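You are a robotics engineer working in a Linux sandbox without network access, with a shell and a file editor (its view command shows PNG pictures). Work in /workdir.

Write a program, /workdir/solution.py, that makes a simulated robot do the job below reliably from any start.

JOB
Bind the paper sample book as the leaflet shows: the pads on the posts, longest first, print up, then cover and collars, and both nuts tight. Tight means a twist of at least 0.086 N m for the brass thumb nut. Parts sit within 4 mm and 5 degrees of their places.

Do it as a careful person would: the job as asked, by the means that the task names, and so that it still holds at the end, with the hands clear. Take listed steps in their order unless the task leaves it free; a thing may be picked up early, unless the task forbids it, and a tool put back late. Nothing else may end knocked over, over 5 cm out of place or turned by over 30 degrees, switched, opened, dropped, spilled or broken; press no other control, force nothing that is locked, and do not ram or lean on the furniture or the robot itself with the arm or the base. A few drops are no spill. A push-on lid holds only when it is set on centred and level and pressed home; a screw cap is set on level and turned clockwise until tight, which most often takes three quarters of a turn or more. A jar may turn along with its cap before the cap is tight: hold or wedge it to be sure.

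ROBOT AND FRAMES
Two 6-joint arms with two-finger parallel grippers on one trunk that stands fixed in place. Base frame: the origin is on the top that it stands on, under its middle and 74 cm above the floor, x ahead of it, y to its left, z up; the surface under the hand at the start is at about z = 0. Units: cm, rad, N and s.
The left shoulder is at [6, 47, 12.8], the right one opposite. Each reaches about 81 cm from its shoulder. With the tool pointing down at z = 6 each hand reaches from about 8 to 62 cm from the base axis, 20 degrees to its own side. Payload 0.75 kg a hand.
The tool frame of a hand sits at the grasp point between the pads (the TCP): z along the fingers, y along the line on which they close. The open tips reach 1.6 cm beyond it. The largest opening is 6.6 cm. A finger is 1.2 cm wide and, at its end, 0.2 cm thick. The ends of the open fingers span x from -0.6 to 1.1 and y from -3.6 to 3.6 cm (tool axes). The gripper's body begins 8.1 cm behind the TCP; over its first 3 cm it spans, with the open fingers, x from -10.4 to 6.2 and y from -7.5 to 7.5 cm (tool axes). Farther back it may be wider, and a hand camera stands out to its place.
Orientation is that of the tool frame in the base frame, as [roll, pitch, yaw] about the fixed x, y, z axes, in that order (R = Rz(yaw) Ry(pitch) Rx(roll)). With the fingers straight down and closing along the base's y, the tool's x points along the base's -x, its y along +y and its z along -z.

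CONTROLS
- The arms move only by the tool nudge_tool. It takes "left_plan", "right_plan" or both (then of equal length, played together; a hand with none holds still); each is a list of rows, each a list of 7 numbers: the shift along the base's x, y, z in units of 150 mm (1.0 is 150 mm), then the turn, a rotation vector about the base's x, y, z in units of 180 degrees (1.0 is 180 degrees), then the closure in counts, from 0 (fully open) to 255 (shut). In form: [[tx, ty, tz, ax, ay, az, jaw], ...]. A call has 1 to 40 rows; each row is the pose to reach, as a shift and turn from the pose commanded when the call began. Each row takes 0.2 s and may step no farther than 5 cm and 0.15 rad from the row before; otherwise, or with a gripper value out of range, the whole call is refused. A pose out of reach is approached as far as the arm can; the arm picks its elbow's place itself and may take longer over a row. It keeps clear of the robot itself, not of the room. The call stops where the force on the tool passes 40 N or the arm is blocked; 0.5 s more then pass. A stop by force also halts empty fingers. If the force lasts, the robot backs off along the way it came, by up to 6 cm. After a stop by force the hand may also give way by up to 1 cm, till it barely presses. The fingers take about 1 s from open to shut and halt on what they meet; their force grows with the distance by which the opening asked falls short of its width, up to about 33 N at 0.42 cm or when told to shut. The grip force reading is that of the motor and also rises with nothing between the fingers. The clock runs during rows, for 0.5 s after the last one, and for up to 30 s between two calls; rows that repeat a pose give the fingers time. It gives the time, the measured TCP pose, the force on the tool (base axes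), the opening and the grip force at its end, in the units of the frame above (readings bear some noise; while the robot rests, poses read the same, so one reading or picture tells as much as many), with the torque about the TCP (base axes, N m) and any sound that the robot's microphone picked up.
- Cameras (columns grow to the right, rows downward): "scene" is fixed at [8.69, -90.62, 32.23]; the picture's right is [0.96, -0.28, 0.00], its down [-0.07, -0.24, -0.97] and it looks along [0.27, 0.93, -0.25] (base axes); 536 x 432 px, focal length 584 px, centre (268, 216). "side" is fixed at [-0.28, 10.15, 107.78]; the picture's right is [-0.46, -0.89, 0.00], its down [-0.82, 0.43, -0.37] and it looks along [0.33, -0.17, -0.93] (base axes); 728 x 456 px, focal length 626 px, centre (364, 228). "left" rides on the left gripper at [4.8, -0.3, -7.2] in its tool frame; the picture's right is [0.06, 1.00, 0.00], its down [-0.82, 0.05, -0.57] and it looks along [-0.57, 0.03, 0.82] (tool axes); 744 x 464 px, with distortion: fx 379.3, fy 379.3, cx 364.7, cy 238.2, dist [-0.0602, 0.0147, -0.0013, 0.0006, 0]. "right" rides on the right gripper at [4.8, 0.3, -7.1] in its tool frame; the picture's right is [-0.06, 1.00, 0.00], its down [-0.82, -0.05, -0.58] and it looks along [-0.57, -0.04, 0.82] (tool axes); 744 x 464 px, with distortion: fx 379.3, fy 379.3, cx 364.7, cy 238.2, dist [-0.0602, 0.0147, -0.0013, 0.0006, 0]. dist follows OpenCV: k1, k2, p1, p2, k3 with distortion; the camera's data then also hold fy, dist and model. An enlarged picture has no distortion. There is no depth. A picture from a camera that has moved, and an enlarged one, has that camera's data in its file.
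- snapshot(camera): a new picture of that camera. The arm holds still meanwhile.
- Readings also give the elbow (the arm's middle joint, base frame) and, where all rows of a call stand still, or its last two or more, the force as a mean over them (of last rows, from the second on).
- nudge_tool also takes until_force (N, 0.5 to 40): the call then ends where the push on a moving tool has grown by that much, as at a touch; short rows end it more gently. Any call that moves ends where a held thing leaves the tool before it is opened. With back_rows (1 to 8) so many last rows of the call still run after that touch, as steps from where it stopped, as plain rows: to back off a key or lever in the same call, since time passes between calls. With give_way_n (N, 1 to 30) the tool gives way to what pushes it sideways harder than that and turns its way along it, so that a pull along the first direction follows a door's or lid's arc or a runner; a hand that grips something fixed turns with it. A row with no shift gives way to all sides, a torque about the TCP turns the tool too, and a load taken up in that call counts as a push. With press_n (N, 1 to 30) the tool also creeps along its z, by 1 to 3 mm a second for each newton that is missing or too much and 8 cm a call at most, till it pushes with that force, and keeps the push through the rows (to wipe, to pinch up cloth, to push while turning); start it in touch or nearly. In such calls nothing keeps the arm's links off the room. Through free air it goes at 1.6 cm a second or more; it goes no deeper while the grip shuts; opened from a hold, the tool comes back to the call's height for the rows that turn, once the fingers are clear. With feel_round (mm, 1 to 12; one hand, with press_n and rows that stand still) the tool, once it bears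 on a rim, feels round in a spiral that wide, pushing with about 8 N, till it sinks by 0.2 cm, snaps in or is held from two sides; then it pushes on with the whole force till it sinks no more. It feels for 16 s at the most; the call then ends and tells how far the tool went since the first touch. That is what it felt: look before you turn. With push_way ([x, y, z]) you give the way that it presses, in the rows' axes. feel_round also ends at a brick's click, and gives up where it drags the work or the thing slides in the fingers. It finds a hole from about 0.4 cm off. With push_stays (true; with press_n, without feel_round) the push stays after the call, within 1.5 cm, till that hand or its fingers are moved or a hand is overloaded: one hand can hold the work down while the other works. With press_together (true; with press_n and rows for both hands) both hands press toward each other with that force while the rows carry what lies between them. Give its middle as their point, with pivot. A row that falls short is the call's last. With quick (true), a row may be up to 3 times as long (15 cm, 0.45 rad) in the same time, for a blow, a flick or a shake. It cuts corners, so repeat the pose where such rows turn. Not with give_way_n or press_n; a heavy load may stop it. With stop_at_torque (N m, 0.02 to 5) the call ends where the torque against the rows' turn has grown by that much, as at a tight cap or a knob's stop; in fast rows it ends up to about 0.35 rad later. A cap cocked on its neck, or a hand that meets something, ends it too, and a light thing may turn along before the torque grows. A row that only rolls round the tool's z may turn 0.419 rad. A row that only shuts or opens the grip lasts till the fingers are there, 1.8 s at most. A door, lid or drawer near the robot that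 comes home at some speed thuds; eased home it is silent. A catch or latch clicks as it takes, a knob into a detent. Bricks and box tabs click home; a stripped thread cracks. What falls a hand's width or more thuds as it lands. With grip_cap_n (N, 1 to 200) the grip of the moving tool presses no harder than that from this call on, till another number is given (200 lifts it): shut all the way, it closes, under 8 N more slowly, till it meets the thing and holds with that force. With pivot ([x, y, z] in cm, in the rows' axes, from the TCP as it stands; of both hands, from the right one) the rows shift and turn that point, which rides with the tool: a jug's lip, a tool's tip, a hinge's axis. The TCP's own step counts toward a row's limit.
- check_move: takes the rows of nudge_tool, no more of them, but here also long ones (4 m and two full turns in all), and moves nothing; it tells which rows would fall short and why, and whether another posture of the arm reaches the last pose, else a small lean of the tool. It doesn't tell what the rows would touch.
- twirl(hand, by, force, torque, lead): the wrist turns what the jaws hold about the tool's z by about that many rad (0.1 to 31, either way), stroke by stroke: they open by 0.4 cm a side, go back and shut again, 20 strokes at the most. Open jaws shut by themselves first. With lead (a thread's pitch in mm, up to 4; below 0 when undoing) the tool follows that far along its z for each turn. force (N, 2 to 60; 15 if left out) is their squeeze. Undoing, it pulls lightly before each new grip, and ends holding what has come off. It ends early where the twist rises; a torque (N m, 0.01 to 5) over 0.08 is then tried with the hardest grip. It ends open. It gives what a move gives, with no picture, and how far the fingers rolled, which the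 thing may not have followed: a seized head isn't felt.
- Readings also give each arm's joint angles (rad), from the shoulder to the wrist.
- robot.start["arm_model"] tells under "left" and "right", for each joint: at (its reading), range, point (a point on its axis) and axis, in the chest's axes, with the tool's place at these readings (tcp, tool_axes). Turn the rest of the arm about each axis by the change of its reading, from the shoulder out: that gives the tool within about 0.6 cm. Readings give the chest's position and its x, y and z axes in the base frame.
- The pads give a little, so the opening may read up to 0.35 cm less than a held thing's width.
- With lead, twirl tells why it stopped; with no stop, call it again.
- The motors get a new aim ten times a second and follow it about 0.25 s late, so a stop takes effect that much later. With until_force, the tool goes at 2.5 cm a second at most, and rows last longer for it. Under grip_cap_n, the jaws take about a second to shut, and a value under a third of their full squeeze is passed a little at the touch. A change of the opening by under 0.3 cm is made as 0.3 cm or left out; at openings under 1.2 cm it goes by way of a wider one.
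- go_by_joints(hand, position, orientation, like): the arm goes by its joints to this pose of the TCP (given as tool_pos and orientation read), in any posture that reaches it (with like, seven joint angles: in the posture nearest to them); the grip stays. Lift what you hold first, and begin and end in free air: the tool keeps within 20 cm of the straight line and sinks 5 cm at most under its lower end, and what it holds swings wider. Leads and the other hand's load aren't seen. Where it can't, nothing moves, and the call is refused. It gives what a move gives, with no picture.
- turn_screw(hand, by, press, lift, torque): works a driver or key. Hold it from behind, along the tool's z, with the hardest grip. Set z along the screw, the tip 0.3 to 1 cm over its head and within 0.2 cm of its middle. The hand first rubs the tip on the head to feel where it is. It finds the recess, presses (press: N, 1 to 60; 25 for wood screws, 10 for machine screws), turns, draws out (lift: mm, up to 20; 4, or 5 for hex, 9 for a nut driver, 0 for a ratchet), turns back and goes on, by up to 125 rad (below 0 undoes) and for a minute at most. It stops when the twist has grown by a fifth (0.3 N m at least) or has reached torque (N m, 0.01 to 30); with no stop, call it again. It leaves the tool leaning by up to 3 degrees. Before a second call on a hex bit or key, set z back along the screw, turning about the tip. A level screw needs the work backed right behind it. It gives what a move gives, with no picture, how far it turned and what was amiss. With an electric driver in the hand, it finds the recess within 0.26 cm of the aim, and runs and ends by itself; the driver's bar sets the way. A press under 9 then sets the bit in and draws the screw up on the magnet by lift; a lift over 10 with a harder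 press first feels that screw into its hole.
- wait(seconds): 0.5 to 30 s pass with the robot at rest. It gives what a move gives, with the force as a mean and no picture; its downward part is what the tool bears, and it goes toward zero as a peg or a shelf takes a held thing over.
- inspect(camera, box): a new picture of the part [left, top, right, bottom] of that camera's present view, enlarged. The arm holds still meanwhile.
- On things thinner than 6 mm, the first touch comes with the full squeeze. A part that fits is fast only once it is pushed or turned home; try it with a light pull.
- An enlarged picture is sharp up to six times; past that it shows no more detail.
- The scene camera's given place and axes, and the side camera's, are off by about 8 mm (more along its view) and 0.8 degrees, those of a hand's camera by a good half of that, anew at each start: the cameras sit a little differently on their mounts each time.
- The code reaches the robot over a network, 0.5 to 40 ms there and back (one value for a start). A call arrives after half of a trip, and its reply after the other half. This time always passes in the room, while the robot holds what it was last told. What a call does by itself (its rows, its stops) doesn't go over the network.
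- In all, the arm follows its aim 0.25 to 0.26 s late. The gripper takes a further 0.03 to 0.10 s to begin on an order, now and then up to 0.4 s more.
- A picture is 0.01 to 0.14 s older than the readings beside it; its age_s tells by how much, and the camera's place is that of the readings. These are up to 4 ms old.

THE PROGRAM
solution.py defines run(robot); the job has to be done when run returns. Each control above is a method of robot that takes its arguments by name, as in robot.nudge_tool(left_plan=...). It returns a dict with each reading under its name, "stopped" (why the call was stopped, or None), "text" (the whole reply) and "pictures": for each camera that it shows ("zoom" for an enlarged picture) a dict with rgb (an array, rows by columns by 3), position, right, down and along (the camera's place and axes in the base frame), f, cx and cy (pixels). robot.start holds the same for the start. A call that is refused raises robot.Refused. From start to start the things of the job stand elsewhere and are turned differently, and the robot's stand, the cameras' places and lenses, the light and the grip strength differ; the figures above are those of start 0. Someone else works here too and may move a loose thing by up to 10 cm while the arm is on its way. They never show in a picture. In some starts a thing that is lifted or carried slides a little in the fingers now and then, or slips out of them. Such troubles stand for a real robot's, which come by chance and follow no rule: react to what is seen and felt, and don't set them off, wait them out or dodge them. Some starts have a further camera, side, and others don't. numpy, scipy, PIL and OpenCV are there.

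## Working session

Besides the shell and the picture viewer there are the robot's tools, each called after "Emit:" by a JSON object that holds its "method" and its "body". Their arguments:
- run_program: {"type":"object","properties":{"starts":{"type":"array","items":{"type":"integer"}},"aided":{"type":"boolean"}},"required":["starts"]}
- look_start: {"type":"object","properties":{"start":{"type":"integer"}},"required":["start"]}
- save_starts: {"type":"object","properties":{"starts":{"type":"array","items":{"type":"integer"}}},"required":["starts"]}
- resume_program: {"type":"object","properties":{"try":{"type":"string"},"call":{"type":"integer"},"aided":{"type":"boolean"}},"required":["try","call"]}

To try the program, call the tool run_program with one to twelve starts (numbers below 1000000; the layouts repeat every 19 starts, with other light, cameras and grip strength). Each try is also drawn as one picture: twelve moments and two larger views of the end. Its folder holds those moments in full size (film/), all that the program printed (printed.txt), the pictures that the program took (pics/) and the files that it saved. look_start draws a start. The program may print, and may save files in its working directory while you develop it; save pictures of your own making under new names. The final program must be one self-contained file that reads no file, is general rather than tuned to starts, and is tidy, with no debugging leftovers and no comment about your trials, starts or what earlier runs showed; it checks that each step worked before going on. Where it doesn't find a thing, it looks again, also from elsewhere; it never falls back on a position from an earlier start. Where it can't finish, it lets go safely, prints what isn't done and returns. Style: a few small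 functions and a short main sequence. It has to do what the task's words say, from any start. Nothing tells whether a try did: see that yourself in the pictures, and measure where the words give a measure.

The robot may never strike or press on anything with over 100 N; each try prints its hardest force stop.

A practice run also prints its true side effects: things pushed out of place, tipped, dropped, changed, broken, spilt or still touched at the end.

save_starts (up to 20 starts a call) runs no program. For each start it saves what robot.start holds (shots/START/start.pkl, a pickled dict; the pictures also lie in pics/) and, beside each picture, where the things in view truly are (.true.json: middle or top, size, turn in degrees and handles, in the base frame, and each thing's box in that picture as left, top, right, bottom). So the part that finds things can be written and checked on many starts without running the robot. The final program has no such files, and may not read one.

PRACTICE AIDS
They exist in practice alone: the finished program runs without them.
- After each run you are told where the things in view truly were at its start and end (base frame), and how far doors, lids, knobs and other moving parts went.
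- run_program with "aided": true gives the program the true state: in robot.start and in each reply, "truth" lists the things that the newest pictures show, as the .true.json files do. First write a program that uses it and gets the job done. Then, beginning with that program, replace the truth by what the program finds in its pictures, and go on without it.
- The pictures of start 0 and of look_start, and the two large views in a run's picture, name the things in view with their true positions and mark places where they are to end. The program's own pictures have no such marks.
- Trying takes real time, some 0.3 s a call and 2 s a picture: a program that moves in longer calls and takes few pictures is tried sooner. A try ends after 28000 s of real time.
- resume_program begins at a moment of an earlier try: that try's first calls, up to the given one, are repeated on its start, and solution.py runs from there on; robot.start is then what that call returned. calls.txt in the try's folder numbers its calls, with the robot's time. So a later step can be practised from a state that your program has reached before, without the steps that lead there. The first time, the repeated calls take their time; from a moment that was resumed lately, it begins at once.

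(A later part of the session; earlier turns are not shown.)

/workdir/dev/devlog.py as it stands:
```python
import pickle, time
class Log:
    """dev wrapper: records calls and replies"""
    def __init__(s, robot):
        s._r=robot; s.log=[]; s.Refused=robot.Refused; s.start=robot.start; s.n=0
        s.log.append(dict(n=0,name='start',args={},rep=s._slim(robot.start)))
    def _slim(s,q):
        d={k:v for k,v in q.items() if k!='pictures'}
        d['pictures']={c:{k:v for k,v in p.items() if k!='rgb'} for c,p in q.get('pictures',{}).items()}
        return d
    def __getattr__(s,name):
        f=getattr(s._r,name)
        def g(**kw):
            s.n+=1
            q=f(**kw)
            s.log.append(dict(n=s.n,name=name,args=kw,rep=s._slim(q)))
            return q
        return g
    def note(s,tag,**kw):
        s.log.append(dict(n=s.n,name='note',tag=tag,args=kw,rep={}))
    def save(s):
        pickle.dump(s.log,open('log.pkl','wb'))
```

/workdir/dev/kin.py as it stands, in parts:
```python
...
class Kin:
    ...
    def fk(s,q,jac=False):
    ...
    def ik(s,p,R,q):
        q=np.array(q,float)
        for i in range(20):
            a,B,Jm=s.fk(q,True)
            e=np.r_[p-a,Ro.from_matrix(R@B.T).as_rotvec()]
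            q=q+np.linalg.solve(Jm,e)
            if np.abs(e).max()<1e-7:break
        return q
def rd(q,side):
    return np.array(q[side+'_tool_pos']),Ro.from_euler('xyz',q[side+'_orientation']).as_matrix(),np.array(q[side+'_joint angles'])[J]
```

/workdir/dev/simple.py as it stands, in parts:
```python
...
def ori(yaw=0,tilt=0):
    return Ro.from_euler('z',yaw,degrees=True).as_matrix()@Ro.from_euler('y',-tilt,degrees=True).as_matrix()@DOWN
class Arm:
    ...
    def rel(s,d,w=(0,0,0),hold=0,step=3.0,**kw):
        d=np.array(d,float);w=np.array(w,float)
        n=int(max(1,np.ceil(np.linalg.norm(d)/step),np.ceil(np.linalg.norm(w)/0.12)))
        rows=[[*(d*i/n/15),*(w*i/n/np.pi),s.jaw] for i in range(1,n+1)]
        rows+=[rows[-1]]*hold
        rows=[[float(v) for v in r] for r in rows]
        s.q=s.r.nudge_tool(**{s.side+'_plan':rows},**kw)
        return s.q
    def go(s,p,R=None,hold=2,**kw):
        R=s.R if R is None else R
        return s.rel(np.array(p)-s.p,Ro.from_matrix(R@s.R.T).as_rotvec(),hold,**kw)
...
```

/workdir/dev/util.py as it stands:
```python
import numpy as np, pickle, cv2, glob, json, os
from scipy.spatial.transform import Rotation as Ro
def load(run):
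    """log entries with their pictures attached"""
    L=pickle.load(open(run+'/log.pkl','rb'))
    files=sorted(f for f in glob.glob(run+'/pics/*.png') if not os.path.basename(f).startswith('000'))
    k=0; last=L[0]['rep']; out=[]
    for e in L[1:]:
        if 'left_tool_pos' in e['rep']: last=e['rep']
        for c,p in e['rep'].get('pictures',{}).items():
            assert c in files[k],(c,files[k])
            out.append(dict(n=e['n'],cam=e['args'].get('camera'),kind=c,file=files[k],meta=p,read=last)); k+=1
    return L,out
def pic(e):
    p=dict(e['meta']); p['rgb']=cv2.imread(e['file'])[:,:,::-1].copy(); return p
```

View /workdir/v.png

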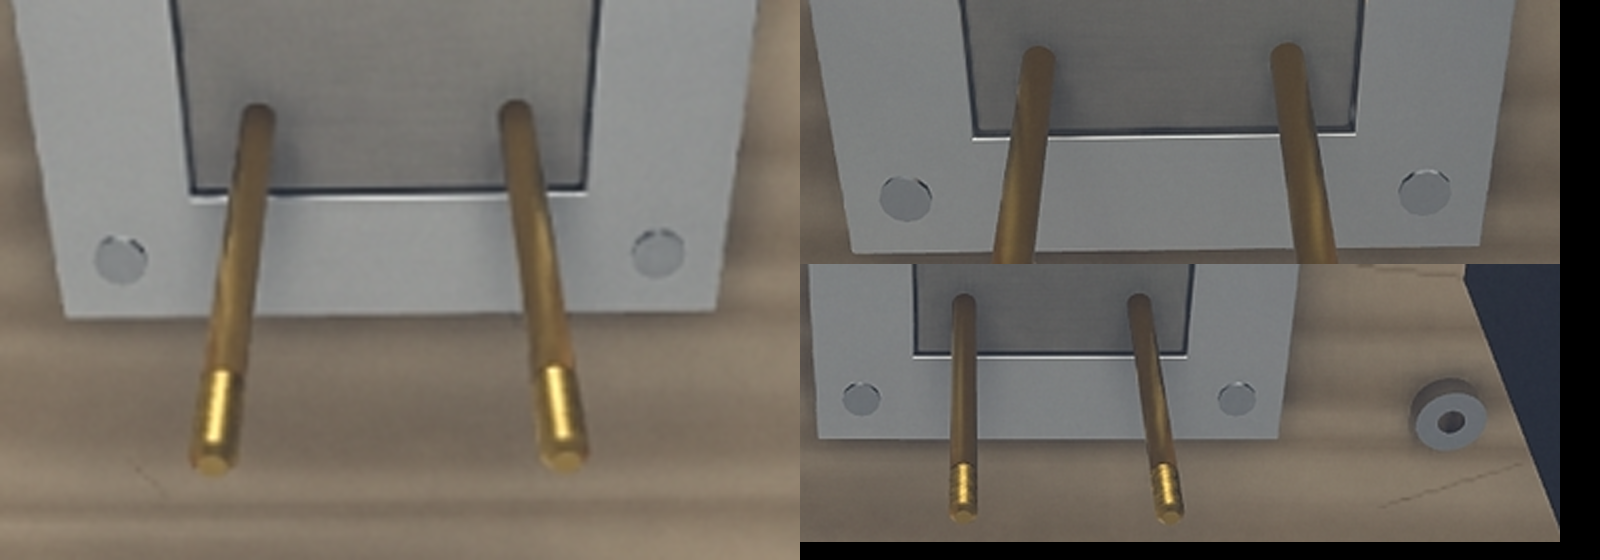

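```bash
cd /workdir; cat > an3.py <<'E'
import sys; sys.path.insert(0,'dev')
from util import *
from kin import *
from scipy.ndimage import map_coordinates
from scipy.optimize import least_squares
np.set_printoptions(precision=3,suppress=True,linewidth=200)
L,P=load('runs/005_start4')
def prep(p):
    im=p['rgb']
    if 'dist' in p:
        K=np.array([[p['f'],0,p['cx']-.5],[0,p['fy'],p['cy']-.5],[0,0,1]]); im=cv2.undistort(im,K,p['dist'])
    R=Ro.from_matrix(np.array([p['right'],p['down'],p['along']]).T).as_matrix()
    f=im.astype(np.float32)
    F=np.dstack([f.mean(2),(f[...,0]-f[...,2]),f[...,0]+f[...,1]-2*f[...,2]-0.5*f.mean(2)])
    dark=cv2.dilate(cv2.morphologyEx((f.max(2)<62).astype(np.uint8),cv2.MORPH_OPEN,np.ones((7,7),np.uint8)),np.ones((17,17),np.uint8))
    return dict(im=im,F=F,dark=dark,f=p['f'],c=np.array([p['cx']-.5,p['cy']-.5]),R=R,p=np.array(p['position'],float))
def proj(v,X,R,p):
    Y=(X-p)@R; return Y[:,:2]/Y[:,2:]*v['f']+v['c']
def model(g,cam):
    pw,xf,xn,px,ps,pr,zt=g
    X=[];T=[];W=[]
    def line(a,b,n,w,skip=None):
        a=np.array(a,float);b=np.array(b,float)
        for t in (np.arange(n)+.5)/n:
            X.append(a+t*(b-a));T.append((b-a)/np.linalg.norm(b-a));W.append(w)
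    def rect(x0,x1,h,w):
        line((x0,-h,zt),(x1,-h,zt),30,w);line((x1,h,zt),(x0,h,zt),30,w)
        line((x1,-1,zt),(x1,1,zt),12,w);line((x0,h,zt),(x0,-h,zt),12,w)
    rect(xn,xf,pw,(0,1,0)); rect(20.9,41.7,2.8,(-1,0,0))
    for s in (-1,1):
        c=np.array([px,s*ps,0]);d=c-cam;d[2]=0;D=np.linalg.norm(d);d/=D;n=np.array([-d[1],d[0],0])
        line(c-pr*n+[0,0,1.2],c-pr*n+[0,0,8.0],24,(0,0,-1));line(c+pr*n+[0,0,8.0],c+pr*n+[0,0,1.2],24,(0,0,-1))
        for a in np.radians([150,165,180,195,210]):
            X.append(c+pr*(np.cos(a)*d+np.sin(a)*n)+[0,0,zt]);T.append(-np.sin(a)*d+np.cos(a)*n);W.append((0,0,-1))
    return np.array(X),np.array(T),np.array(W,float)
def measure(v,X,T,W,R,p,w):
    u=proj(v,X,R,p);t=proj(v,X+.01*T,R,p)-u;t/=np.linalg.norm(t,axis=1)[:,None];n=np.c_[-t[:,1],t[:,0]]
    s=np.arange(-w-1,w+1.01,.5)
    pts=u[:,None,None]+s[None,:,None,None]*n[:,None,None]+np.array([-1.5,-.5,.5,1.5])[None,None,:,None]*t[:,None,None]
    H,Wd=v['dark'].shape
    ok=(u[:,0]>w+3)&(u[:,0]<Wd-w-3)&(u[:,1]>w+3)&(u[:,1]<H-w-3)&(((X-p)@R)[:,2]>1)
    pr=cv2.remap(v['F'],pts.reshape(len(u),-1,2).astype(np.float32),None,cv2.INTER_LINEAR).reshape(len(u),len(s),4,3).mean(2)
    g=np.einsum('nsc,nc->ns',pr[:,2:]-pr[:,:-2],W); s=s[1:-1]
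    g=cv2.GaussianBlur(g,(5,1),1)
    k=np.argmax(g,1).clip(1,len(s)-2);i=np.arange(len(u))
    a,b,c=g[i,k-1],g[i,k],g[i,k+1]
    off=s[k]+.5*np.clip(.5*(a-c)/(a-2*b+c-1e-9),-1,1)
    ui=u.round().astype(int); ok[ok]&=v['dark'][ui[ok,1],ui[ok,0]]==0
    ok&=(b>3)&(np.abs(off)<w)
    return ok,u+off[:,None]*n,n
def pose(v,x): return Ro.from_rotvec(x[:3]).as_matrix()@v['R'],v['p']+x[3:]+[0,10,0]
g=np.array([4.9,43.8,18.8,40.7,1.8,.25,.8])
V=[prep(pic(e)) for e in P]
xs=[np.r_[np.radians([-1.6,2.5,2.87]),.9,.06,.94] for v in V]
def fitone(v,x,ws):
    for w in ws:
        R,p=pose(v,x);X,T,W=model(g,p);ok,U,n=measure(v,X,T,W,R,p,w)
        r=least_squares(lambda x:((proj(v,X,*pose(v,x))-U)*n).sum(1)[ok],x,loss='cauchy',f_scale=max(.3,w/6));x=r.x
    return x,r.fun
for i,v in enumerate(V):
    z=v['f']/379
    xs[i],f=fitone(v,xs[i],[int(k*z) for k in (14,14,8,5,3)]+[3])
idx=list(range(5,23))
for it in range(3):
    M=[]
    for i in idx:
        R,p=pose(V[i],xs[i]);X,T,W=model(g,p);M.append(measure(V[i],X,T,W,R,p,3))
    def res(z):
        gg=np.r_[z[:6],.8];o=[]
        for j,i in enumerate(idx):
            R,p=pose(V[i],z[6+6*j:12+6*j]);ok,U,n=M[j]
            o.append(((proj(V[i],model(gg,p)[0],R,p)-U)*n).sum(1)[ok])
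        return np.concatenate(o)
    from scipy.sparse import lil_matrix
    S=lil_matrix((sum(m[0].sum() for m in M),6+6*len(idx)));k=0
    for j,m in enumerate(M): S[k:k+m[0].sum(),:6]=1;S[k:k+m[0].sum(),6+6*j:12+6*j]=1;k+=m[0].sum()
    r=least_squares(res,np.r_[g[:6],np.concatenate([xs[i] for i in idx])],loss='cauchy',f_scale=.4,jac_sparsity=S,x_scale='jac',max_nfev=25)
    g=np.r_[r.x[:6],.8];print(g,np.median(np.abs(r.fun)))
    for j,i in enumerate(idx): xs[i]=r.x[6+6*j:12+6*j]
out=[]
for i,v in enumerate(V):
    xs[i],f=fitone(v,xs[i],[3,2]);R,p=pose(v,xs[i]);p=p-[0,10,0]
    tp,tR,q=rd(P[i]['read'],'right')
    loc=v['R'].T@(tp+tR@[0,0,1.3]-v['p'])
    print(P[i]['n'],P[i]['kind'],len(f),'%.2f'%np.median(np.abs(f)),'rot',np.degrees(xs[i][:3]).round(2),'cam',xs[i][3:].round(2),'tip err',(R@loc+p-tp-tR@[0,0,1.3]).round(2),'tcp',tp)
    out.append((P[i],R,p))
pickle.dump(out,open('fit5.pkl','wb'))
E
time python3 an3.py
```

```text
[     4.908     44.006 454949.626     40.624      1.791      0.233      0.8  ] 0.22506147871471277
[     4.908     44.006 454949.626     40.624      1.791      0.233      0.8  ] 0.24606780496855657
[     4.962     44.027 454949.626     40.617      1.795      0.233      0.8  ] 0.21018287920297457
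2 right 182 0.14 rot [-0.84  1.52  2.38] cam [ 1.09 -0.11  1.57] tip err [ 0.88 -0.04  1.45] tcp [ 25.9  -10.07  23.69]
4 right 183 0.16 rot [-0.92  1.67  2.33] cam [ 1.16 -0.06  1.59] tip err [ 0.93 -0.    1.46] tcp [ 25.91 -10.02  23.67]
6 right 183 0.15 rot [-0.9   1.35  2.33] cam [ 0.96 -0.07  1.55] tip err [ 0.77 -0.02  1.45] tcp [ 25.9  -10.02  23.67]
8 right 169 0.16 rot [-0.97  1.33  2.33] cam [ 0.94 -0.03  1.53] tip err [0.76 0.02 1.42] tcp [ 25.9  -10.    23.68]
10 right 0 nan rot [-1.73  1.95  2.9 ] cam [43.19  0.19  1.21] tip err [42.92  0.17  1.06] tcp [25.9  -9.99 23.68]
12 right 183 0.15 rot [-1.03  1.49  2.3 ] cam [ 1.02 -0.01  1.61] tip err [0.81 0.03 1.49] tcp [25.91 -9.92 23.69]
14 right 184 0.19 rot [-0.94  0.19  2.81] cam [ 0.2  -0.06  1.  ] tip err [0.19 0.04 0.99] tcp [26.01 -9.95 16.24]
15 zoom 0 nan rot [ 0.4  -7.78  2.22] cam [-1120.12    11.31  -131.91] tip err [-1119.03    11.58  -131.18] tcp [26.01 -9.95 16.24]
17 right 173 0.13 rot [-0.43  0.32  2.92] cam [ 0.35 -0.1   0.82] tip err [ 0.31 -0.09  0.81] tcp [ 29.93 -10.44  13.81]
18 zoom 0 nan rot [  3.66 -18.09   1.6 ] cam [-398.83   14.99 -149.96] tip err [-395.93   15.66 -148.98] tcp [ 29.93 -10.44  13.81]
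20 right 202 0.30 rot [-1.08 -0.26  3.22] cam [ 0.08 -0.26  0.96] tip err [ 0.03 -0.18  0.95] tcp [ 24.17 -13.65  13.2 ]
21 zoom 40 0.03 rot [-3.13 -1.21  2.92] cam [-0.24  0.58  0.38] tip err [-0.13  0.34  0.39] tcp [ 24.17 -13.65  13.2 ]
23 right 199 0.29 rot [-0.91 -0.15  2.33] cam [-0.1   0.41  0.95] tip err [0.01 0.46 1.  ] tcp [23.99 -4.3  14.75]
24 zoom 48 0.03 rot [ 0.86 -1.28  2.82] cam [-0.55 -0.35  1.11] tip err [-0.27  0.01  1.18] tcp [23.99 -4.3  14.75]
26 right 151 0.17 rot [-0.99  0.33  2.94] cam [ 0.1  -0.07  0.79] tip err [0.07 0.03 0.77] tcp [32.85 -9.68 11.54]
27 zoom 0 nan rot [  2.47 -51.52  -1.49] cam [-242.     37.72 -334.45] tip err [-237.2    37.75 -327.5 ] tcp [32.85 -9.68 11.54]
29 right 156 0.16 rot [-0.87  0.08  2.88] cam [0.11 0.02 0.7 ] tip err [0.12 0.   0.7 ] tcp [ 35.89 -10.34  10.55]
30 zoom 0 nan rot [ 11.18 -48.12  -4.44] cam [-384.95  119.98 -456.14] tip err [-378.79  120.95 -451.15] tcp [ 35.89 -10.34  10.55]
32 right 164 0.20 rot [-1.28 -0.08  2.9 ] cam [-0.12  0.03  0.71] tip err [-0.1   0.21  0.73] tcp [30.24 -9.85  9.7 ]
33 zoom 0 nan rot [-1.62 -0.9   2.84] cam [      9.18       0.07 -242240.31] tip err [      9.3        0.21 -242240.19] tcp [30.24 -9.85  9.7 ]
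35 right 144 0.17 rot [-1.26  0.2   2.85] cam [ 0.04 -0.02  0.73] tip err [0.02 0.04 0.71] tcp [ 35.62 -10.09  12.23]
36 zoom 69 0.22 rot [-1.36 -0.08  2.82] cam [0.01 0.01 0.15] tip err [0.02 0.06 0.16] tcp [ 35.62 -10.09  12.23]
38 right 141 0.18 rot [-1.28  0.46  2.84] cam [ 0.12 -0.02  0.77] tip err [0.06 0.04 0.73] tcp [ 35.76 -10.09  12.21]
40 right 143 0.18 rot [-1.25  0.35  2.88] cam [ 0.06 -0.02  0.76] tip err [0.02 0.04 0.73] tcp [ 35.88 -10.1   12.21]
42 right 142 0.20 rot [-1.23  0.23  2.87] cam [ 0.04 -0.05  0.74] tip err [0.01 0.03 0.72] tcp [ 36.01 -10.09  12.22]
44 right 140 0.17 rot [-1.31  0.2   2.81] cam [ 0.04 -0.02  0.69] tip err [0.02 0.04 0.68] tcp [ 36.15 -10.1   12.24]
46 right 141 0.16 rot [-1.28  0.23  2.83] cam [ 0.04 -0.03  0.7 ] tip err [0.02 0.03 0.68] tcp [ 36.16 -10.09  12.25]
48 right 140 0.16 rot [-1.27  0.18  2.85] cam [ 0.03 -0.04  0.71] tip err [0.01 0.03 0.69] tcp [ 36.17 -10.09  12.25]
50 right 139 0.17 rot [-1.34  0.28  2.8 ] cam [ 0.06 -0.01  0.73] tip err [0.03 0.04 0.71] tcp [ 36.15 -10.07  12.25]
52 right 140 0.16 rot [-1.3   0.24  2.81] cam [0.05 0.   0.74] tip err [0.02 0.06 0.72] tcp [ 36.07 -10.02  12.22]
54 right 142 0.21 rot [-1.25  0.18  2.83] cam [ 0.04 -0.01  0.72] tip err [0.02 0.06 0.71] tcp [ 36.04 -10.    12.21]
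56 right 140 0.17 rot [-1.2   0.36  2.87] cam [ 0.1  -0.04  0.77] tip err [0.05 0.04 0.74] tcp [35.86 -9.99 12.02]
58 right 142 0.17 rot [-1.24  0.35  2.87] cam [ 0.07 -0.04  0.73] tip err [0.03 0.02 0.71] tcp [ 35.77 -10.07  11.88]
60 right 142 0.15 rot [-1.23  0.29  2.88] cam [ 0.05 -0.05  0.72] tip err [0.01 0.02 0.7 ] tcp [ 35.76 -10.08  11.86]
62 right 143 0.17 rot [-1.2   0.31  2.92] cam [ 0.05 -0.06  0.72] tip err [0.01 0.02 0.7 ] tcp [ 35.76 -10.07  11.86]
64 right 141 0.17 rot [-1.26  0.43  2.9 ] cam [ 0.1  -0.05  0.74] tip err [0.04 0.02 0.71] tcp [ 35.77 -10.07  11.87]
66 right 142 0.17 rot [-1.24  0.15  2.87] cam [ 0.03 -0.04  0.7 ] tip err [0.02 0.03 0.69] tcp [ 35.86 -10.1   11.87]
68 right 143 0.16 rot [-1.26  0.16  2.85] cam [ 0.01 -0.03  0.72] tip err [-0.    0.03  0.71] tcp [ 35.93 -10.15  11.91]
70 right 141 0.16 rot [-1.27  0.37  2.86] cam [ 0.08 -0.03  0.74] tip err [0.04 0.04 0.71] tcp [ 35.99 -10.09  11.99]
72 right 138 0.15 rot [-1.26  0.34  2.83] cam [ 0.09 -0.04  0.72] tip err [0.04 0.02 0.69] tcp [36.08 -9.97 12.25]
74 right 141 0.18 rot [-1.25  0.28  2.85] cam [ 0.08 -0.04  0.71] tip err [0.04 0.03 0.69] tcp [36.11 -9.92 12.27]
76 right 140 0.18 rot [-1.2   0.2   2.86] cam [ 0.07 -0.05  0.72] tip err [0.05 0.03 0.7 ] tcp [36.08 -9.84 12.27]
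78 right 142 0.18 rot [-1.25  0.26  2.83] cam [ 0.06 -0.02  0.72] tip err [0.03 0.05 0.7 ] tcp [36.1  -9.83 12.19]
80 right 140 0.19 rot [-1.2   0.24  2.87] cam [ 0.05 -0.04  0.72] tip err [0.02 0.04 0.7 ] tcp [36.1  -9.82 12.19]
82 right 140 0.18 rot [-1.22  0.22  2.85] cam [ 0.05 -0.02  0.72] tip err [0.02 0.05 0.7 ] tcp [36.11 -9.83 12.18]
84 right 141 0.17 rot [-1.2   0.36  2.88] cam [ 0.07 -0.05  0.72] tip err [0.03 0.03 0.69] tcp [36.08 -9.9  12.07]
86 right 141 0.17 rot [-1.21  0.35  2.88] cam [ 0.09 -0.03  0.71] tip err [0.04 0.05 0.68] tcp [36.08 -9.94 11.97]
88 right 120 0.26 rot [-1.44  2.1   2.76] cam [0.52 0.06 0.82] tip err [0.22 0.08 0.65] tcp [ 36.11 -10.14  11.82]
90 right 142 0.18 rot [-1.27  0.17  2.89] cam [ 0.02 -0.03  0.71] tip err [-0.    0.04  0.7 ] tcp [ 36.12 -10.19  11.74]
92 right 142 0.19 rot [-1.25  0.22  2.89] cam [ 0.03 -0.03  0.71] tip err [0.01 0.04 0.69] tcp [ 36.11 -10.2   11.73]
94 right 142 0.17 rot [-1.29  0.23  2.87] cam [ 0.03 -0.01  0.7 ] tip err [0.01 0.05 0.69] tcp [ 36.11 -10.2   11.74]
96 right 142 0.16 rot [-1.23  0.22  2.92] cam [ 0.03 -0.03  0.72] tip err [0.01 0.04 0.7 ] tcp [ 36.11 -10.19  11.74]
98 right 140 0.17 rot [-1.22  0.25  2.88] cam [ 0.04 -0.03  0.71] tip err [0.01 0.04 0.69] tcp [ 36.11 -10.16  11.76]
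100 right 141 0.17 rot [-1.31  0.34  2.79] cam [ 0.08 -0.01  0.71] tip err [0.04 0.04 0.69] tcp [ 36.2  -10.05  12.05]
102 right 140 0.18 rot [-1.27  0.26  2.82] cam [ 0.06 -0.02  0.7 ] tip err [0.02 0.04 0.68] tcp [36.14 -9.99 12.05]
104 right 141 0.16 rot [-1.24  0.24  2.83] cam [ 0.05 -0.03  0.7 ] tip err [0.02 0.03 0.68] tcp [ 36.11 -10.02  12.07]
106 right 140 0.16 rot [-1.23  0.41  2.86] cam [ 0.1  -0.02  0.75] tip err [0.05 0.05 0.71] tcp [ 36.09 -10.04  12.08]
108 right 139 0.17 rot [-1.26  0.26  2.82] cam [ 0.06 -0.01  0.71] tip err [0.03 0.05 0.69] tcp [ 36.09 -10.06  12.09]
110 right 140 0.18 rot [-1.21  0.36  2.85] cam [ 0.09 -0.03  0.72] tip err [0.04 0.04 0.7 ] tcp [ 36.1  -10.05  12.11]
112 right 138 0.16 rot [-1.24  0.38  2.86] cam [ 0.1  -0.04  0.73] tip err [0.06 0.03 0.7 ] tcp [ 36.1  -10.03  12.12]
114 right 140 0.17 rot [-1.2   0.29  2.86] cam [ 0.07 -0.05  0.7 ] tip err [0.04 0.03 0.68] tcp [36.13 -9.99 12.12]
116 right 141 0.19 rot [-1.25  0.37  2.84] cam [ 0.09 -0.03  0.74] tip err [0.05 0.04 0.71] tcp [36.16 -9.93 12.14]
118 right 142 0.19 rot [-1.27  0.2   2.81] cam [ 0.05 -0.02  0.7 ] tip err [0.02 0.05 0.68] tcp [36.18 -9.9  12.13]
120 right 140 0.15 rot [-1.32  0.27  2.8 ] cam [0.04 0.02 0.74] tip err [0.01 0.07 0.72] tcp [36.2  -9.88 12.1 ]
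122 right 139 0.17 rot [-1.2   0.25  2.87] cam [ 0.04 -0.05  0.72] tip err [0.01 0.03 0.7 ] tcp [36.23 -9.81 12.09]
124 right 140 0.15 rot [-1.26  0.25  2.83] cam [ 0.05 -0.03  0.72] tip err [0.02 0.04 0.7 ] tcp [36.23 -9.81 12.07]
126 right 142 0.16 rot [-1.27  0.11  2.83] cam [ 0.01 -0.03  0.7 ] tip err [-0.    0.04  0.69] tcp [36.22 -9.81 12.06]
128 right 139 0.14 rot [-1.24  0.25  2.85] cam [ 0.05 -0.04  0.71] tip err [0.02 0.03 0.69] tcp [36.21 -9.82 12.05]
130 right 142 0.17 rot [-1.22  0.22  2.88] cam [ 0.03 -0.05  0.71] tip err [0.   0.02 0.7 ] tcp [36.18 -9.85 12.04]
132 right 140 0.19 rot [-1.16  0.3   2.92] cam [ 0.06 -0.08  0.73] tip err [0.02 0.   0.7 ] tcp [36.15 -9.89 12.04]
137 right 141 0.19 rot [-1.19  0.26  2.88] cam [ 0.06 -0.06  0.72] tip err [0.03 0.02 0.7 ] tcp [36.15 -9.89 12.04]
numpy/_core/fromnumeric.py:3860: RuntimeWarning: Mean of empty slice.
  return _methods._mean(a, axis=axis, dtype=dtype,
numpy/_core/_methods.py:144: RuntimeWarning: invalid value encountered in scalar divide
  ret = ret.dtype.type(ret / rcount)

real	0m25.340s
user	0m25.100s
sys	0m0.520s
```

```bash
cd /workdir; cat > dev/exp2.py <<'E'
def run(robot):
    robot=Log(robot)
    try: main(robot)
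    finally: robot.save()
def main(robot):
    a=Arm(robot,'left');K=Kin(robot.start,'left')
    a.go([36,10,12],ori(),hold=4)
    robot.note('settle')
    for i in range(3): a.q=robot.wait(seconds=0.5)
    for i in range(3): a.rel([0,0,0],hold=2)
    for j in (60,0): a.jaw=j;a.rel([0,0,0],hold=2)
    def dq(d,hold=0):
        p,R,Jm=K.fk(rd(a.q,'left')[2],True);v=Jm@d
        a.rel(v[:3],v[3:],hold=hold)
    for j in range(5):
        robot.note(f'joint{j}')
        st=[.001,.003,.003,.002,.002][j]
        for sg,n in ((1,10),(-1,16),(1,14),(-1,4)):
            for i in range(n):
                d=np.zeros(6);d[j]=st*sg;dq(d)
    robot.note('big')
    for i in range(3):
        for d in ([0,0,-2],[0,0,2],[2,0,0],[-2,0,0]):
            a.rel(d); a.q=robot.wait(seconds=0.5)
E
cat dev/devlog.py dev/simple.py dev/kin.py dev/exp2.py > solution.py
cat > an4.py <<'E'
import sys,glob; sys.path.insert(0,'dev')
from kin import *
from scipy.optimize import least_squares
np.set_printoptions(precision=1,suppress=True,linewidth=250,sign=' ',floatmode='fixed')
run=sorted(glob.glob('runs/*'))[-1]
L=pickle.load(open(run+'/log.pkl','rb'))
st=L[0]['rep'];K=Kin(st,'left');side='left'
def elbow(q):
    R=np.eye(3);t=np.zeros(3)
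    for a,p,d in list(zip(K.ax,K.pt,q-K.at))[:2]:
        Q=Ro.from_rotvec(a*d).as_matrix();t=t+R@(p-Q@p);R=R@Q
    return R@K.pt[2]+t
e0=np.array(st['left_elbow'])-elbow(K.at)
def prec(rep):
    p,R,q=rd(rep,side)
    return least_squares(lambda x:np.r_[(K.fk(x)[0]-p)/.004,(elbow(x)+e0-rep['left_elbow'])/.004,(x-q)/.0006],q).x
pc,Rc,q=rd(st,side);tag='';rows={}
for e in L[1:]:
    if e['name']=='note': tag=e['tag'];continue
    if e['name']=='nudge_tool':
        r=np.array(e['args']['left_plan'][-1]); pc=pc+r[:3]*15; Rc=Ro.from_rotvec(r[3:6]*np.pi).as_matrix()@Rc
    q=prec(e['rep']);qc=K.ik(pc,Rc,q)
    rows.setdefault(tag,[]).append((q*1000,qc*1000,e))
for t,r in rows.items():
    print(t)
    Q=np.array([x[0] for x in r]);C=np.array([x[1] for x in r])
    if t.startswith('joint'):
        j=int(t[-1]);print(' dq ',np.diff(Q[:,j],prepend=Q[0,j]));print(' lag',C[:,j]-Q[:,j]);print(' range others',np.ptp(Q,axis=0))
    else:
        for x,c,(_,_,e) in zip(Q,C,r): print('  ',e['name'][:5],e['rep']['time'],c-x,e['rep']['left_tool_pos'],e['rep']['left_elbow'])
E
```

```text
(no output)
```

Emit:
{"method": "run_program", "body": {"starts": [1]}}

```text
start 1: the program ran to its end; ended at 187 s after 253 calls; force stops 0; side effects: none; picture: runs/006_start1/film.png
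truly, at the start (base frame, cm): black sample pad middle [20.6, -28.1, 1.7], turned -97.0 degrees; purple sample pad middle [32.0, 50.0, 1.7], turned -90.0 degrees; blue sample pad middle [32.1, 32.8, 1.7], turned -90.0 degrees; teal sample pad middle [22.6, -11.1, 1.7], turned -97.0 degrees; green sample pad middle [32.0, 41.4, 1.7], turned -90.0 degrees; yellow sample pad middle [23.6, -2.5, 1.7], turned -97.0 degrees; orange sample pad middle [21.6, -19.6, 1.7], turned -97.0 degrees; red sample pad middle [32.2, 24.2, 1.7], turned -90.0 degrees; pink sample pad middle [48.6, 34.9, 1.7], turned -88.0 degrees; leather cover middle [48.9, 26.3, 1.7], turned -88.0 degrees; steel collar middle [33.7, 17.2, 0.3], turned -4.0 degrees; steel collar middle [34.2, -6.7, 0.3], turned -125.0 degrees; brass thumb nut middle [49.0, 13.4, 0.6], turned 18.0 degrees; brass thumb nut middle [43.5, -26.0, 0.6], turned 104.0 degrees; ribbed rest middle [22.1, -15.3, 0.7], turned -97.0 degrees; back board middle [31.3, 10.0, 4.4], turned -90.0 degrees
truly, at the end (base frame, cm): black sample pad middle [20.6, -28.1, 1.7], turned -97.0 degrees; purple sample pad middle [32.0, 50.0, 1.7], turned -90.0 degrees; blue sample pad middle [32.1, 32.8, 1.7], turned -90.0 degrees; teal sample pad middle [22.6, -11.1, 1.7], turned -97.0 degrees; green sample pad middle [32.0, 41.4, 1.7], turned -90.0 degrees; yellow sample pad middle [23.6, -2.5, 1.7], turned -97.0 degrees; orange sample pad middle [21.6, -19.6, 1.7], turned -97.0 degrees; red sample pad middle [32.2, 24.2, 1.7], turned -90.0 degrees; pink sample pad middle [48.6, 34.9, 1.7], turned -88.0 degrees; leather cover middle [48.9, 26.3, 1.7], turned -88.0 degrees; steel collar middle [33.7, 17.2, 0.3], turned -4.0 degrees; steel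 collar middle [34.2, -6.7, 0.3], turned -125.0 degrees; brass thumb nut middle [49.0, 13.4, 0.6], turned 18.0 degrees; brass thumb nut middle [43.5, -26.0, 0.6], turned 104.0 degrees; back board middle [31.3, 10.0, 4.4], turned -90.0 degrees; ribbed rest middle [22.1, -15.3, 0.7], turned -97.0 degrees
```

```bash
cd /workdir; python3 an4.py
```

```text
   nudge 2.3 [-4.7  0.7 -6.1  1.0 -2.9 -1.3] [35.71, 10.04, 11.86] [17.3, 32.91, 37.41]
settle
   wait 3.3 [-5.0  1.9 -8.0  2.0 -1.0 -1.3] [35.71, 10.05, 11.85] [17.3, 32.89, 37.51]
   wait 4.3 [-5.0  1.9 -8.4  2.2 -1.6 -1.3] [35.7, 10.07, 11.84] [17.3, 32.89, 37.51]
   wait 5.3 [-4.9  2.0 -8.9  2.3 -1.3 -1.3] [35.7, 10.08, 11.83] [17.3, 32.89, 37.51]
   nudge 6.5 [-5.0  2.0 -8.7  2.1 -1.8 -1.3] [35.69, 10.08, 11.84] [17.3, 32.89, 37.51]
   nudge 7.5 [-4.9  2.3 -9.7  2.3 -0.9 -1.3] [35.69, 10.09, 11.83] [17.3, 32.89, 37.51]
   nudge 8.7 [-4.9  2.3 -9.7  2.5 -1.2 -1.3] [35.69, 10.1, 11.83] [17.3, 32.89, 37.51]
   nudge 9.9 [ -4.4   2.2 -16.6   3.3   9.8   0.7] [35.75, 10.09, 11.62] [17.3, 32.89, 37.51]
   nudge 11.3 [ -4.4   2.3 -16.8   3.1   4.1   0.7] [35.67, 10.18, 11.62] [17.3, 32.89, 37.51]
joint0
 dq  [ 0.0  0.0 -0.0  0.1 -0.0  0.1  0.4  0.1  0.1  0.1  0.1  0.1  0.0  0.0 -0.1 -2.1 -0.0 -0.1 -0.1 -1.1 -0.1 -0.3 -0.9 -2.9 -2.9 -0.5 -0.1 -0.0  0.1 -0.2 -0.0  1.2  5.2  1.0  0.4  1.0  0.0  0.3  0.1  0.3  0.1  0.0 -0.0  0.0]
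 lag [-3.5 -2.5 -1.4 -0.5  0.5  1.5  2.1  3.0  3.9  4.8  3.7  2.7  1.7  0.7 -0.3  0.8 -0.2 -1.0 -1.9 -1.8 -2.7 -3.4 -3.5 -1.6  0.3 -0.2  0.8  1.8  2.8  4.0  5.0  4.8  0.6  0.6  1.2  1.2  2.2  2.9  3.8  4.5  3.4  2.4  1.4  0.4]
 range others [ 11.3   3.7   6.5   9.6   9.2   7.0]
joint1
 dq  [ 0.0  0.0  0.0 -0.0  0.0  0.2  1.2  2.1  0.3  9.3  0.1  1.6 -0.1  0.0  0.0 -0.1 -1.7  0.1 -0.1 -0.0 -0.0 -0.1 -0.1 -0.2 -1.7 -3.9 -0.3 -0.1 -1.0 -0.1 -0.0 -1.7 -0.0 -0.0  0.0 -0.1  0.1  0.1 -0.0  1.7  1.9  0.1  0.0 -0.0]
 lag [  9.2  12.1  15.1  18.1  21.2  24.1  25.9  26.9  29.6  23.5  20.4  15.8  12.9   9.8   6.8   3.9   2.6  -0.4  -3.2  -6.1  -8.9 -11.7 -14.4 -17.1 -18.3 -17.1 -14.0 -11.0  -7.2  -4.2  -1.3   3.3   6.3   9.3  12.3  15.5  18.4  21.3  24.4  25.7  20.8
  17.7  14.7  11.7]
 range others [  3.8  14.8   6.8  10.1  13.6   1.0]
joint2
 dq  [ 0.0  0.4  5.8  0.6  5.1  3.6  0.1  2.5  6.7  3.2  0.3  0.0 -0.5 -3.5 -0.1 -4.4 -8.8 -1.8 -0.4 -5.5 -1.5  0.0 -2.5 -5.6 -1.0 -6.4 -1.3  0.2  1.2 -0.3  0.2  5.1  4.8  4.1  0.9 10.2  3.2 -0.1  0.3  5.3  0.6  0.1 -0.5 -0.6]
 lag [-15.0 -12.3 -15.1 -12.7 -14.8 -15.3 -12.5 -11.9 -15.6 -15.7 -19.1 -22.1 -24.7 -24.3 -27.2 -25.8 -20.1 -21.3 -24.0 -21.6 -23.1 -26.1 -26.7 -24.2 -26.2 -22.9 -18.5 -15.7 -13.9 -10.5  -7.7  -9.8 -11.6 -12.7 -10.6 -17.8 -17.9 -14.8 -12.0 -14.3 -17.9
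 -21.1 -23.7 -26.1]
 range others [  0.6   0.4  43.4   1.5  11.9   0.0]
joint3
 dq  [ 0.0  2.3 -0.0  0.1  5.2  0.5  0.0  6.1 -0.0 -0.0  0.0  0.0 -0.2 -0.5 -0.2 -8.3 -0.2  0.0 -0.2 -0.2 -0.2 -9.9 -0.0 -0.2 -0.0 -7.9 -0.0  0.2  0.2  0.5 11.5  0.3  0.0  0.0 -0.1  0.2 10.9  1.1  0.0 -0.2  0.2  0.0 -0.0  0.1]
 lag [ -3.7  -4.0  -1.9  -0.0  -3.3  -1.7   0.3  -3.9  -1.9   0.1  -1.9  -3.9  -5.7  -7.3  -9.0  -2.7  -4.5  -6.5  -8.2 -10.0 -11.8  -3.9  -5.9  -7.7  -9.7  -3.7  -1.7   0.1   1.8   3.3  -6.2  -4.5  -2.5  -0.5   1.6   3.4  -5.5  -4.6  -2.6  -0.4  -2.6
  -4.6  -6.6  -8.7]
 range others [  1.0   0.4   2.8  28.1   7.2   3.0]
joint4
 dq  [ 0.0  4.4  0.0  0.3  0.0 11.2 -2.1 -1.3 -0.0  1.8  0.2  0.7  0.6 -0.3  0.1 -0.3 -9.7  0.0  0.3  0.3  0.3 -3.8 -2.8  0.0 -0.1 -3.4  0.0 -0.2  0.3  0.0 -0.3  8.8 -1.6 -0.2  3.5  0.4  0.0 -0.2  8.0  0.4  0.0 -0.3  0.0  0.0]
 lag [ 9.0  6.6  8.6 10.3 12.3  3.1  7.2 10.5 12.5 12.7 10.5  7.8  5.2  3.5  1.5 -0.3  7.5  5.5  3.2  0.9 -1.4  0.4  1.2 -0.8 -2.7 -1.3  0.7  3.0  4.7  6.7  8.9  2.1  5.7  7.9  6.4  8.0 10.0 12.2  6.1  7.7  5.7  4.0  2.0 -0.0]
 range others [  0.5   0.3   3.9   6.9  20.0   3.0]
big
   nudge 167.6 [ 2.0 23.7 -4.7 -5.2 -2.7  0.2] [35.37, 10.2, 10.05] [17.5, 32.79, 37.31]
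   wait 168.6 [ 0.5 22.3 -6.3 -0.4 -1.4  0.2] [35.38, 10.24, 9.94] [17.49, 32.7, 37.31]
   nudge 169.3 [  0.4   5.5 -22.7  -0.8   7.8   0.7] [35.18, 10.47, 10.67] [17.49, 32.7, 37.31]
   wait 170.3 [  0.7   5.5 -20.1   0.3   5.1   0.7] [35.22, 10.48, 10.75] [17.49, 32.7, 37.31]
   nudge 171.0 [ -1.2  26.1 -31.3  -0.1  10.9  -1.6] [37.06, 10.5, 11.41] [18.3, 32.59, 36.81]
   wait 172.0 [  1.4  24.0 -28.3  -4.3  10.5   0.4] [37.13, 10.47, 11.4] [18.4, 32.59, 36.79]
   nudge 172.7 [  7.6 -16.2 -12.9  -1.3   5.6   7.7] [35.54, 10.54, 9.93] [17.91, 32.4, 36.89]
   wait 173.7 [  7.2 -15.5 -13.5  -1.7   1.8   5.7] [35.46, 10.6, 9.96] [17.91, 32.4, 36.89]
   nudge 174.4 [ 6.8  1.2 -9.9 -3.1 -0.6  5.2] [35.47, 10.51, 8.85] [17.91, 32.4, 36.89]
   wait 175.4 [  6.8   1.4 -14.1  -3.3   2.7   5.2] [35.43, 10.55, 8.74] [17.91, 32.4, 36.89]
   nudge 176.1 [  5.3 -10.4 -37.0  -2.4  13.1   3.7] [35.13, 10.84, 9.52] [17.8, 32.48, 37.0]
   wait 177.1 [  5.1 -10.2 -31.0  -3.2   8.2   1.7] [35.15, 10.77, 9.71] [17.8, 32.48, 37.0]
   nudge 177.8 [ -1.5  32.0 -38.7  -1.5  12.7  -1.6] [36.93, 10.58, 11.48] [18.2, 32.71, 36.9]
   wait 178.8 [  1.0  30.2 -36.1  -4.0  11.5  -1.6] [37.01, 10.59, 11.47] [18.3, 32.69, 36.92]
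   nudge 179.5 [  6.3 -14.8 -10.9  -4.7  -0.5   3.7] [35.39, 10.51, 10.07] [17.9, 32.41, 36.91]
   wait 180.5 [  3.2 -11.9 -15.0  -0.6   2.5   1.7] [35.32, 10.51, 10.08] [17.8, 32.4, 36.99]
   nudge 181.2 [  2.7   4.9 -10.1  -2.1  -3.8   0.2] [35.3, 10.45, 9.02] [17.8, 32.4, 36.99]
   wait 182.2 [  2.6   4.8 -14.1  -2.0   2.1   0.2] [35.3, 10.44, 8.9] [17.8, 32.4, 36.99]
   nudge 182.9 [  2.7 -11.8 -24.8  -2.5   5.4   0.7] [35.14, 10.63, 9.81] [17.8, 32.4, 36.99]
   wait 183.9 [  4.6  -9.9 -24.5  -6.8   5.4   0.7] [35.15, 10.61, 9.9] [17.8, 32.51, 37.01]
   nudge 184.6 [ -1.5  27.9 -31.3  -2.4   9.3  -1.6] [36.99, 10.48, 11.5] [18.3, 32.6, 36.89]
   wait 185.6 [ -0.9  25.7 -27.2   0.6   7.5  -1.6] [37.11, 10.49, 11.51] [18.29, 32.6, 36.79]
   nudge 186.3 [  7.0 -15.1  -9.9  -3.7   0.9   5.7] [35.47, 10.5, 10.07] [17.9, 32.42, 36.9]
   wait 187.3 [  5.4 -11.2 -15.0  -0.9   3.7   3.7] [35.42, 10.54, 10.1] [17.8, 32.47, 36.99]
```

```bash
cd /workdir; sed -i "s|(elbow(x)+e0-rep\['left_elbow'\])/.004,||; s|(x-q)/.0006|(x-q)/.0008|" an4.py; python3 an4.py | cut -c1-330 | grep -v "^   wait 1[78]"; python3 - <<'E'
import pickle,glob
L=pickle.load(open('/workdir/runs/006_start1/log.pkl','rb'))
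for e in L[1:12]:
    if 'time' in e['rep']: print(e['name'],e['rep']['left_joint angles'],e['rep']['left_tool_pos'],e['rep']['chest position'],e['rep']['left_wrist_force'],e['rep'].get('left_mean force'))
E
```

```text
   nudge 2.3 [-4.5  1.2 -6.8  0.6 -2.1 -1.3] [35.71, 10.04, 11.86] [17.3, 32.91, 37.41]
settle
   wait 3.3 [-4.3  1.1 -7.0  0.6 -2.2 -1.3] [35.71, 10.05, 11.85] [17.3, 32.89, 37.51]
   wait 4.3 [-4.3  1.2 -7.4  0.7 -2.7 -1.3] [35.7, 10.07, 11.84] [17.3, 32.89, 37.51]
   wait 5.3 [-4.1  1.6 -8.4  0.7 -2.0 -1.3] [35.7, 10.08, 11.83] [17.3, 32.89, 37.51]
   nudge 6.5 [-4.3  1.8 -8.4  0.6 -2.2 -1.3] [35.69, 10.08, 11.84] [17.3, 32.89, 37.51]
   nudge 7.5 [ -4.2   3.0 -10.6   0.7   0.1  -1.3] [35.69, 10.09, 11.83] [17.3, 32.89, 37.51]
   nudge 8.7 [ -4.1   3.1 -10.8   0.7  -0.0  -1.3] [35.69, 10.1, 11.83] [17.3, 32.89, 37.51]
   nudge 9.9 [ -3.0   2.7 -17.2   0.3  10.6   0.7] [35.75, 10.09, 11.62] [17.3, 32.89, 37.51]
   nudge 11.3 [ -3.1   2.9 -17.7   0.3   5.1   0.7] [35.67, 10.18, 11.62] [17.3, 32.89, 37.51]
joint0
 dq  [ 0.0 -0.0 -0.1  0.1 -0.0  0.1  0.8  0.1  0.3  0.2  0.1  0.1  0.1  0.0 -0.1 -0.3 -0.0 -0.3 -0.3 -2.5 -0.1 -0.6 -1.9 -0.5 -2.2 -1.1 -0.1 -0.0  0.1 -0.5  0.0  2.6  2.2  0.5  0.8  2.2  0.0  0.7  0.1  0.6  0.3  0.0 -0.0  0.0]
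 lag [-2.1 -1.2 -0.1  0.8  1.8  2.7  2.9  3.7  4.5  5.3  4.2  3.0  2.0  1.0  0.1 -0.6 -1.6 -2.3 -3.0 -1.5 -2.4 -2.8 -1.8 -2.4 -1.2 -1.0  0.1  1.1  2.0  3.5  4.5  2.9  1.7  2.2  2.4  1.2  2.2  2.5  3.4  3.8  2.5  1.6  0.6 -0.4]
 range others [ 10.4   4.9   7.5   4.3  10.8   7.0]
joint1
 dq  [ 0.0  0.2  0.2 -0.0  0.0  0.7  0.9  2.2  1.5  8.8  0.3  0.0 -0.5  0.2  0.2 -0.2 -0.2  0.3 -0.5 -0.1 -0.2 -0.6 -0.5 -0.7 -0.2 -3.5 -1.1 -0.5 -0.2 -0.3 -0.1 -0.1 -0.2 -0.2  0.1 -0.6  0.2  0.5 -0.1  0.2  1.1  0.3  0.0 -0.1]
 lag [ 11.0  13.8  16.6  19.7  22.7  25.1  27.3  28.2  29.8  24.1  20.8  17.7  15.2  12.1   8.9   6.1   3.4   0.1  -2.3  -5.1  -7.8 -10.0 -12.4 -14.6 -17.3 -16.7 -12.8  -9.4  -6.3  -3.1  -0.0   3.0   6.1   9.3  12.2  15.8  18.6  21.1  24.2  27.0  22.9
  19.6  16.5  13.6]
 range others [  2.5  14.6   4.6   5.1  10.8   1.0]
joint2
 dq  [ 0.0  0.4  5.9  1.0  5.6  3.2 -0.3  2.6  6.8  3.1  0.3  0.0 -0.4 -3.9  0.3 -4.3 -9.1 -1.7  0.0 -6.1 -1.6 -0.0 -2.2 -5.7 -1.1 -6.2 -1.9  0.5  0.9  0.3 -0.1  5.0  4.2  3.9  0.7 10.7  3.4  0.1  0.2  5.4  0.4  0.3 -0.8  0.1]
 lag [-17.2 -14.6 -17.5 -15.4 -18.0 -18.1 -14.8 -14.4 -18.2 -18.3 -21.6 -24.7 -27.3 -26.5 -29.9 -28.7 -22.6 -24.0 -27.0 -23.9 -25.4 -28.4 -29.3 -26.7 -28.7 -25.5 -20.6 -18.1 -16.0 -13.3 -10.2 -12.1 -13.3 -14.2 -11.9 -19.6 -20.0 -17.0 -14.2 -16.6 -20.0
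 -23.4 -25.7 -28.8]
 range others [  1.3   1.7  43.8   1.0  11.5   0.0]
joint3
 dq  [  0.0   2.1  -0.0   0.0   5.1   0.7   0.0   6.8  -0.0  -0.0   0.0   0.0  -0.0  -0.1  -0.1  -8.1  -0.1   0.0  -0.1  -0.1  -0.0 -10.7  -0.0  -0.1  -0.0  -8.0  -0.0   0.1   0.1  -0.5  11.9   0.7   0.0   0.0  -0.7   0.1  10.2   1.8   0.0  -0.0   0.1
   0.0  -0.0   0.7]
 lag [ -0.0  -0.1   1.9   3.9   0.8   2.1   4.1  -0.7   1.3   3.3   1.3  -0.7  -2.7  -4.5  -6.5  -0.4  -2.3  -4.3  -6.3  -8.2 -10.1  -1.4  -3.4  -5.4  -7.4  -1.4   0.6   2.6   4.5   7.0  -2.9  -1.6   0.4   2.4   5.1   7.0  -1.2  -1.0   1.0   3.0   1.0
  -1.0  -3.0  -5.7]
 range others [  2.2   1.9   2.2  27.7   7.3   3.0]
joint4
 dq  [ 0.0  4.6  0.0  0.2  0.0 10.9 -2.0 -1.5  0.1  1.9 -0.5  1.3  0.9 -0.2 -0.2 -0.3 -9.7 -0.1  0.1  0.8  0.1 -4.1 -2.8  0.0  0.2 -3.6  0.0 -0.3  0.2  0.0 -0.1  8.8 -1.7 -0.1  3.9  0.2  0.0 -0.2  8.4  0.5  0.0 -0.2  0.0  0.0]
 lag [ 12.5   9.8  11.8  13.7  15.6   6.8  10.7  14.2  16.1  16.2  14.7  11.4   8.5   6.7   4.9   3.2  10.8   8.9   6.9   4.0   1.9   4.0   4.9   2.9   0.7   2.2   4.2   6.5   8.3  10.3  12.4   5.5   9.2  11.3   9.5  11.2  13.2  15.4   9.1  10.6   8.6
   6.8   4.8   2.8]
 range others [  1.0   1.2   4.6   7.0  20.0   3.0]
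big
   nudge 167.6 [ 0.1 24.9 -6.3 -1.0 -0.8  0.2] [35.37, 10.2, 10.05] [17.5, 32.79, 37.31]
   wait 168.6 [ 1.0 24.3 -9.1 -1.5  1.9  0.2] [35.38, 10.24, 9.94] [17.49, 32.7, 37.31]
   nudge 169.3 [  0.8   7.3 -25.3  -1.7  10.8   0.7] [35.18, 10.47, 10.67] [17.49, 32.7, 37.31]
   nudge 171.0 [ -0.1  27.5 -33.3  -2.4  13.1  -1.6] [37.06, 10.5, 11.41] [18.3, 32.59, 36.81]
   nudge 172.7 [  7.7 -15.6 -13.7  -1.7   6.5   7.7] [35.54, 10.54, 9.93] [17.91, 32.4, 36.89]
   nudge 174.4 [  6.1   3.7 -13.5  -1.5   3.6   5.2] [35.47, 10.51, 8.85] [17.91, 32.4, 36.89]
   nudge 176.1 [  4.9  -9.4 -38.5  -1.6  14.8   3.7] [35.13, 10.84, 9.52] [17.8, 32.48, 37.0]
   nudge 177.8 [ -0.9  33.7 -41.2  -2.8  15.4  -1.6] [36.93, 10.58, 11.48] [18.2, 32.71, 36.9]
   nudge 179.5 [  4.8 -12.2 -14.5  -1.7   3.7   3.7] [35.39, 10.51, 10.07] [17.9, 32.41, 36.91]
   nudge 181.2 [  2.5   7.2 -13.4  -1.7  -0.1   0.2] [35.3, 10.45, 9.02] [17.8, 32.4, 36.99]
   nudge 182.9 [  2.4  -9.5 -28.1  -1.9   9.1   0.7] [35.14, 10.63, 9.81] [17.8, 32.4, 36.99]
   nudge 184.6 [ -1.3  29.5 -33.6  -2.9  11.9  -1.6] [36.99, 10.48, 11.5] [18.3, 32.6, 36.89]
   nudge 186.3 [  6.0 -13.8 -11.8  -1.6   3.1   5.7] [35.47, 10.5, 10.07] [17.9, 32.42, 36.9]
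nudge_tool [0.894, 0.438, 0.0, 1.321, 0.0, 1.391, 0.89] [35.71, 10.04, 11.86] [0.01, 0.01, 12.79] [4.5, -5.8, 1.8] [4.1, -5.36, 1.85]
wait [0.894, 0.438, 0.0, 1.321, 0.0, 1.391, 0.89] [35.71, 10.05, 11.85] [0.01, 0.01, 12.79] [4.3, -5.0, 1.5] [3.72, -5.08, 1.51]
wait [0.894, 0.438, 0.0, 1.321, 0.0, 1.391, 0.89] [35.7, 10.07, 11.84] [0.01, 0.01, 12.79] [3.6, -3.8, 0.7] [3.45, -4.74, 1.66]
wait [0.894, 0.438, 0.0, 1.323, 0.0, 1.391, 0.89] [35.7, 10.08, 11.83] [0.01, 0.01, 12.79] [2.1, -4.5, 0.6] [3.15, -4.42, 1.06]
nudge_tool [0.894, 0.438, 0.0, 1.323, 0.0, 1.391, 0.89] [35.69, 10.08, 11.84] [0.01, 0.01, 12.79] [3.3, -3.6, 0.6] [2.66, -4.05, 1.1]
nudge_tool [0.894, 0.436, 0.0, 1.325, 0.0, 1.389, 0.89] [35.69, 10.09, 11.83] [0.01, 0.01, 12.79] [2.0, -3.0, 0.7] [2.4, -3.61, 1.19]
nudge_tool [0.894, 0.436, 0.0, 1.325, 0.0, 1.389, 0.89] [35.69, 10.1, 11.83] [0.01, 0.01, 12.79] [1.8, -3.7, 1.8] [2.22, -3.44, 0.72]
nudge_tool [0.892, 0.436, 0.0, 1.332, 0.0, 1.379, 0.888] [35.75, 10.09, 11.62] [0.01, 0.01, 12.79] [4.3, -6.0, 1.9] [4.07, -6.06, 1.47]
nudge_tool [0.892, 0.436, 0.0, 1.332, 0.0, 1.384, 0.888] [35.67, 10.18, 11.62] [0.01, 0.01, 12.79] [0.4, -0.5, -0.9] [1.12, -1.37, -0.59]
```

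```bash
cd /workdir; cat >> an4.py <<'E'
import matplotlib
E
sed -i '$d' an4.py; cat >> an4.py <<'E'
print('-----')
img=np.full((5*200,1400,3),255,np.uint8)
import cv2
allr=[x for t,r in rows.items() for x in r]
for j in range(5):
    tau=[];
    for q,qc,e in allr:
        Jm=K.fk(q/1000,True)[2];tau.append(-(Jm.T@np.r_[np.array(e['rep']['left_wrist_force'])/100,e['rep']['left_moment']])[j])
    lag=np.array([x[1][j]-x[0][j] for x in allr]);Q=np.array([x[0][j] for x in allr]);tau=np.array(tau)
    k=np.polyfit(lag,tau,1);print(j,'kp %.1f'%(k[0]*1000),'tau range %.2f %.2f'%(tau.min(),tau.max()))
    for y,c in ((lag-np.median(lag),(255,0,0)),(Q-np.median(Q),(0,160,0)),(tau/np.abs(tau).max()*25,(0,0,255))):
        pts=np.c_[np.arange(len(y))*5.5,j*200+100-np.clip(y*3,-98,98)].astype(np.int32)
        cv2.polylines(img,[pts],False,c,1,cv2.LINE_AA)
    cv2.line(img,(0,j*200+100),(1400,j*200+100),(200,200,200))
cv2.imwrite('v.png',img)
E
python3 an4.py | sed -n '/-----/,$p'
```

```text
-----
0 kp 43.5 tau range -0.59 0.64
1 kp 10.1 tau range -2.10 1.55
2 kp 161.1 tau range -3.31 3.31
3 kp 4.8 tau range -0.30 0.27
4 kp -1.1 tau range -1.96 2.26
```

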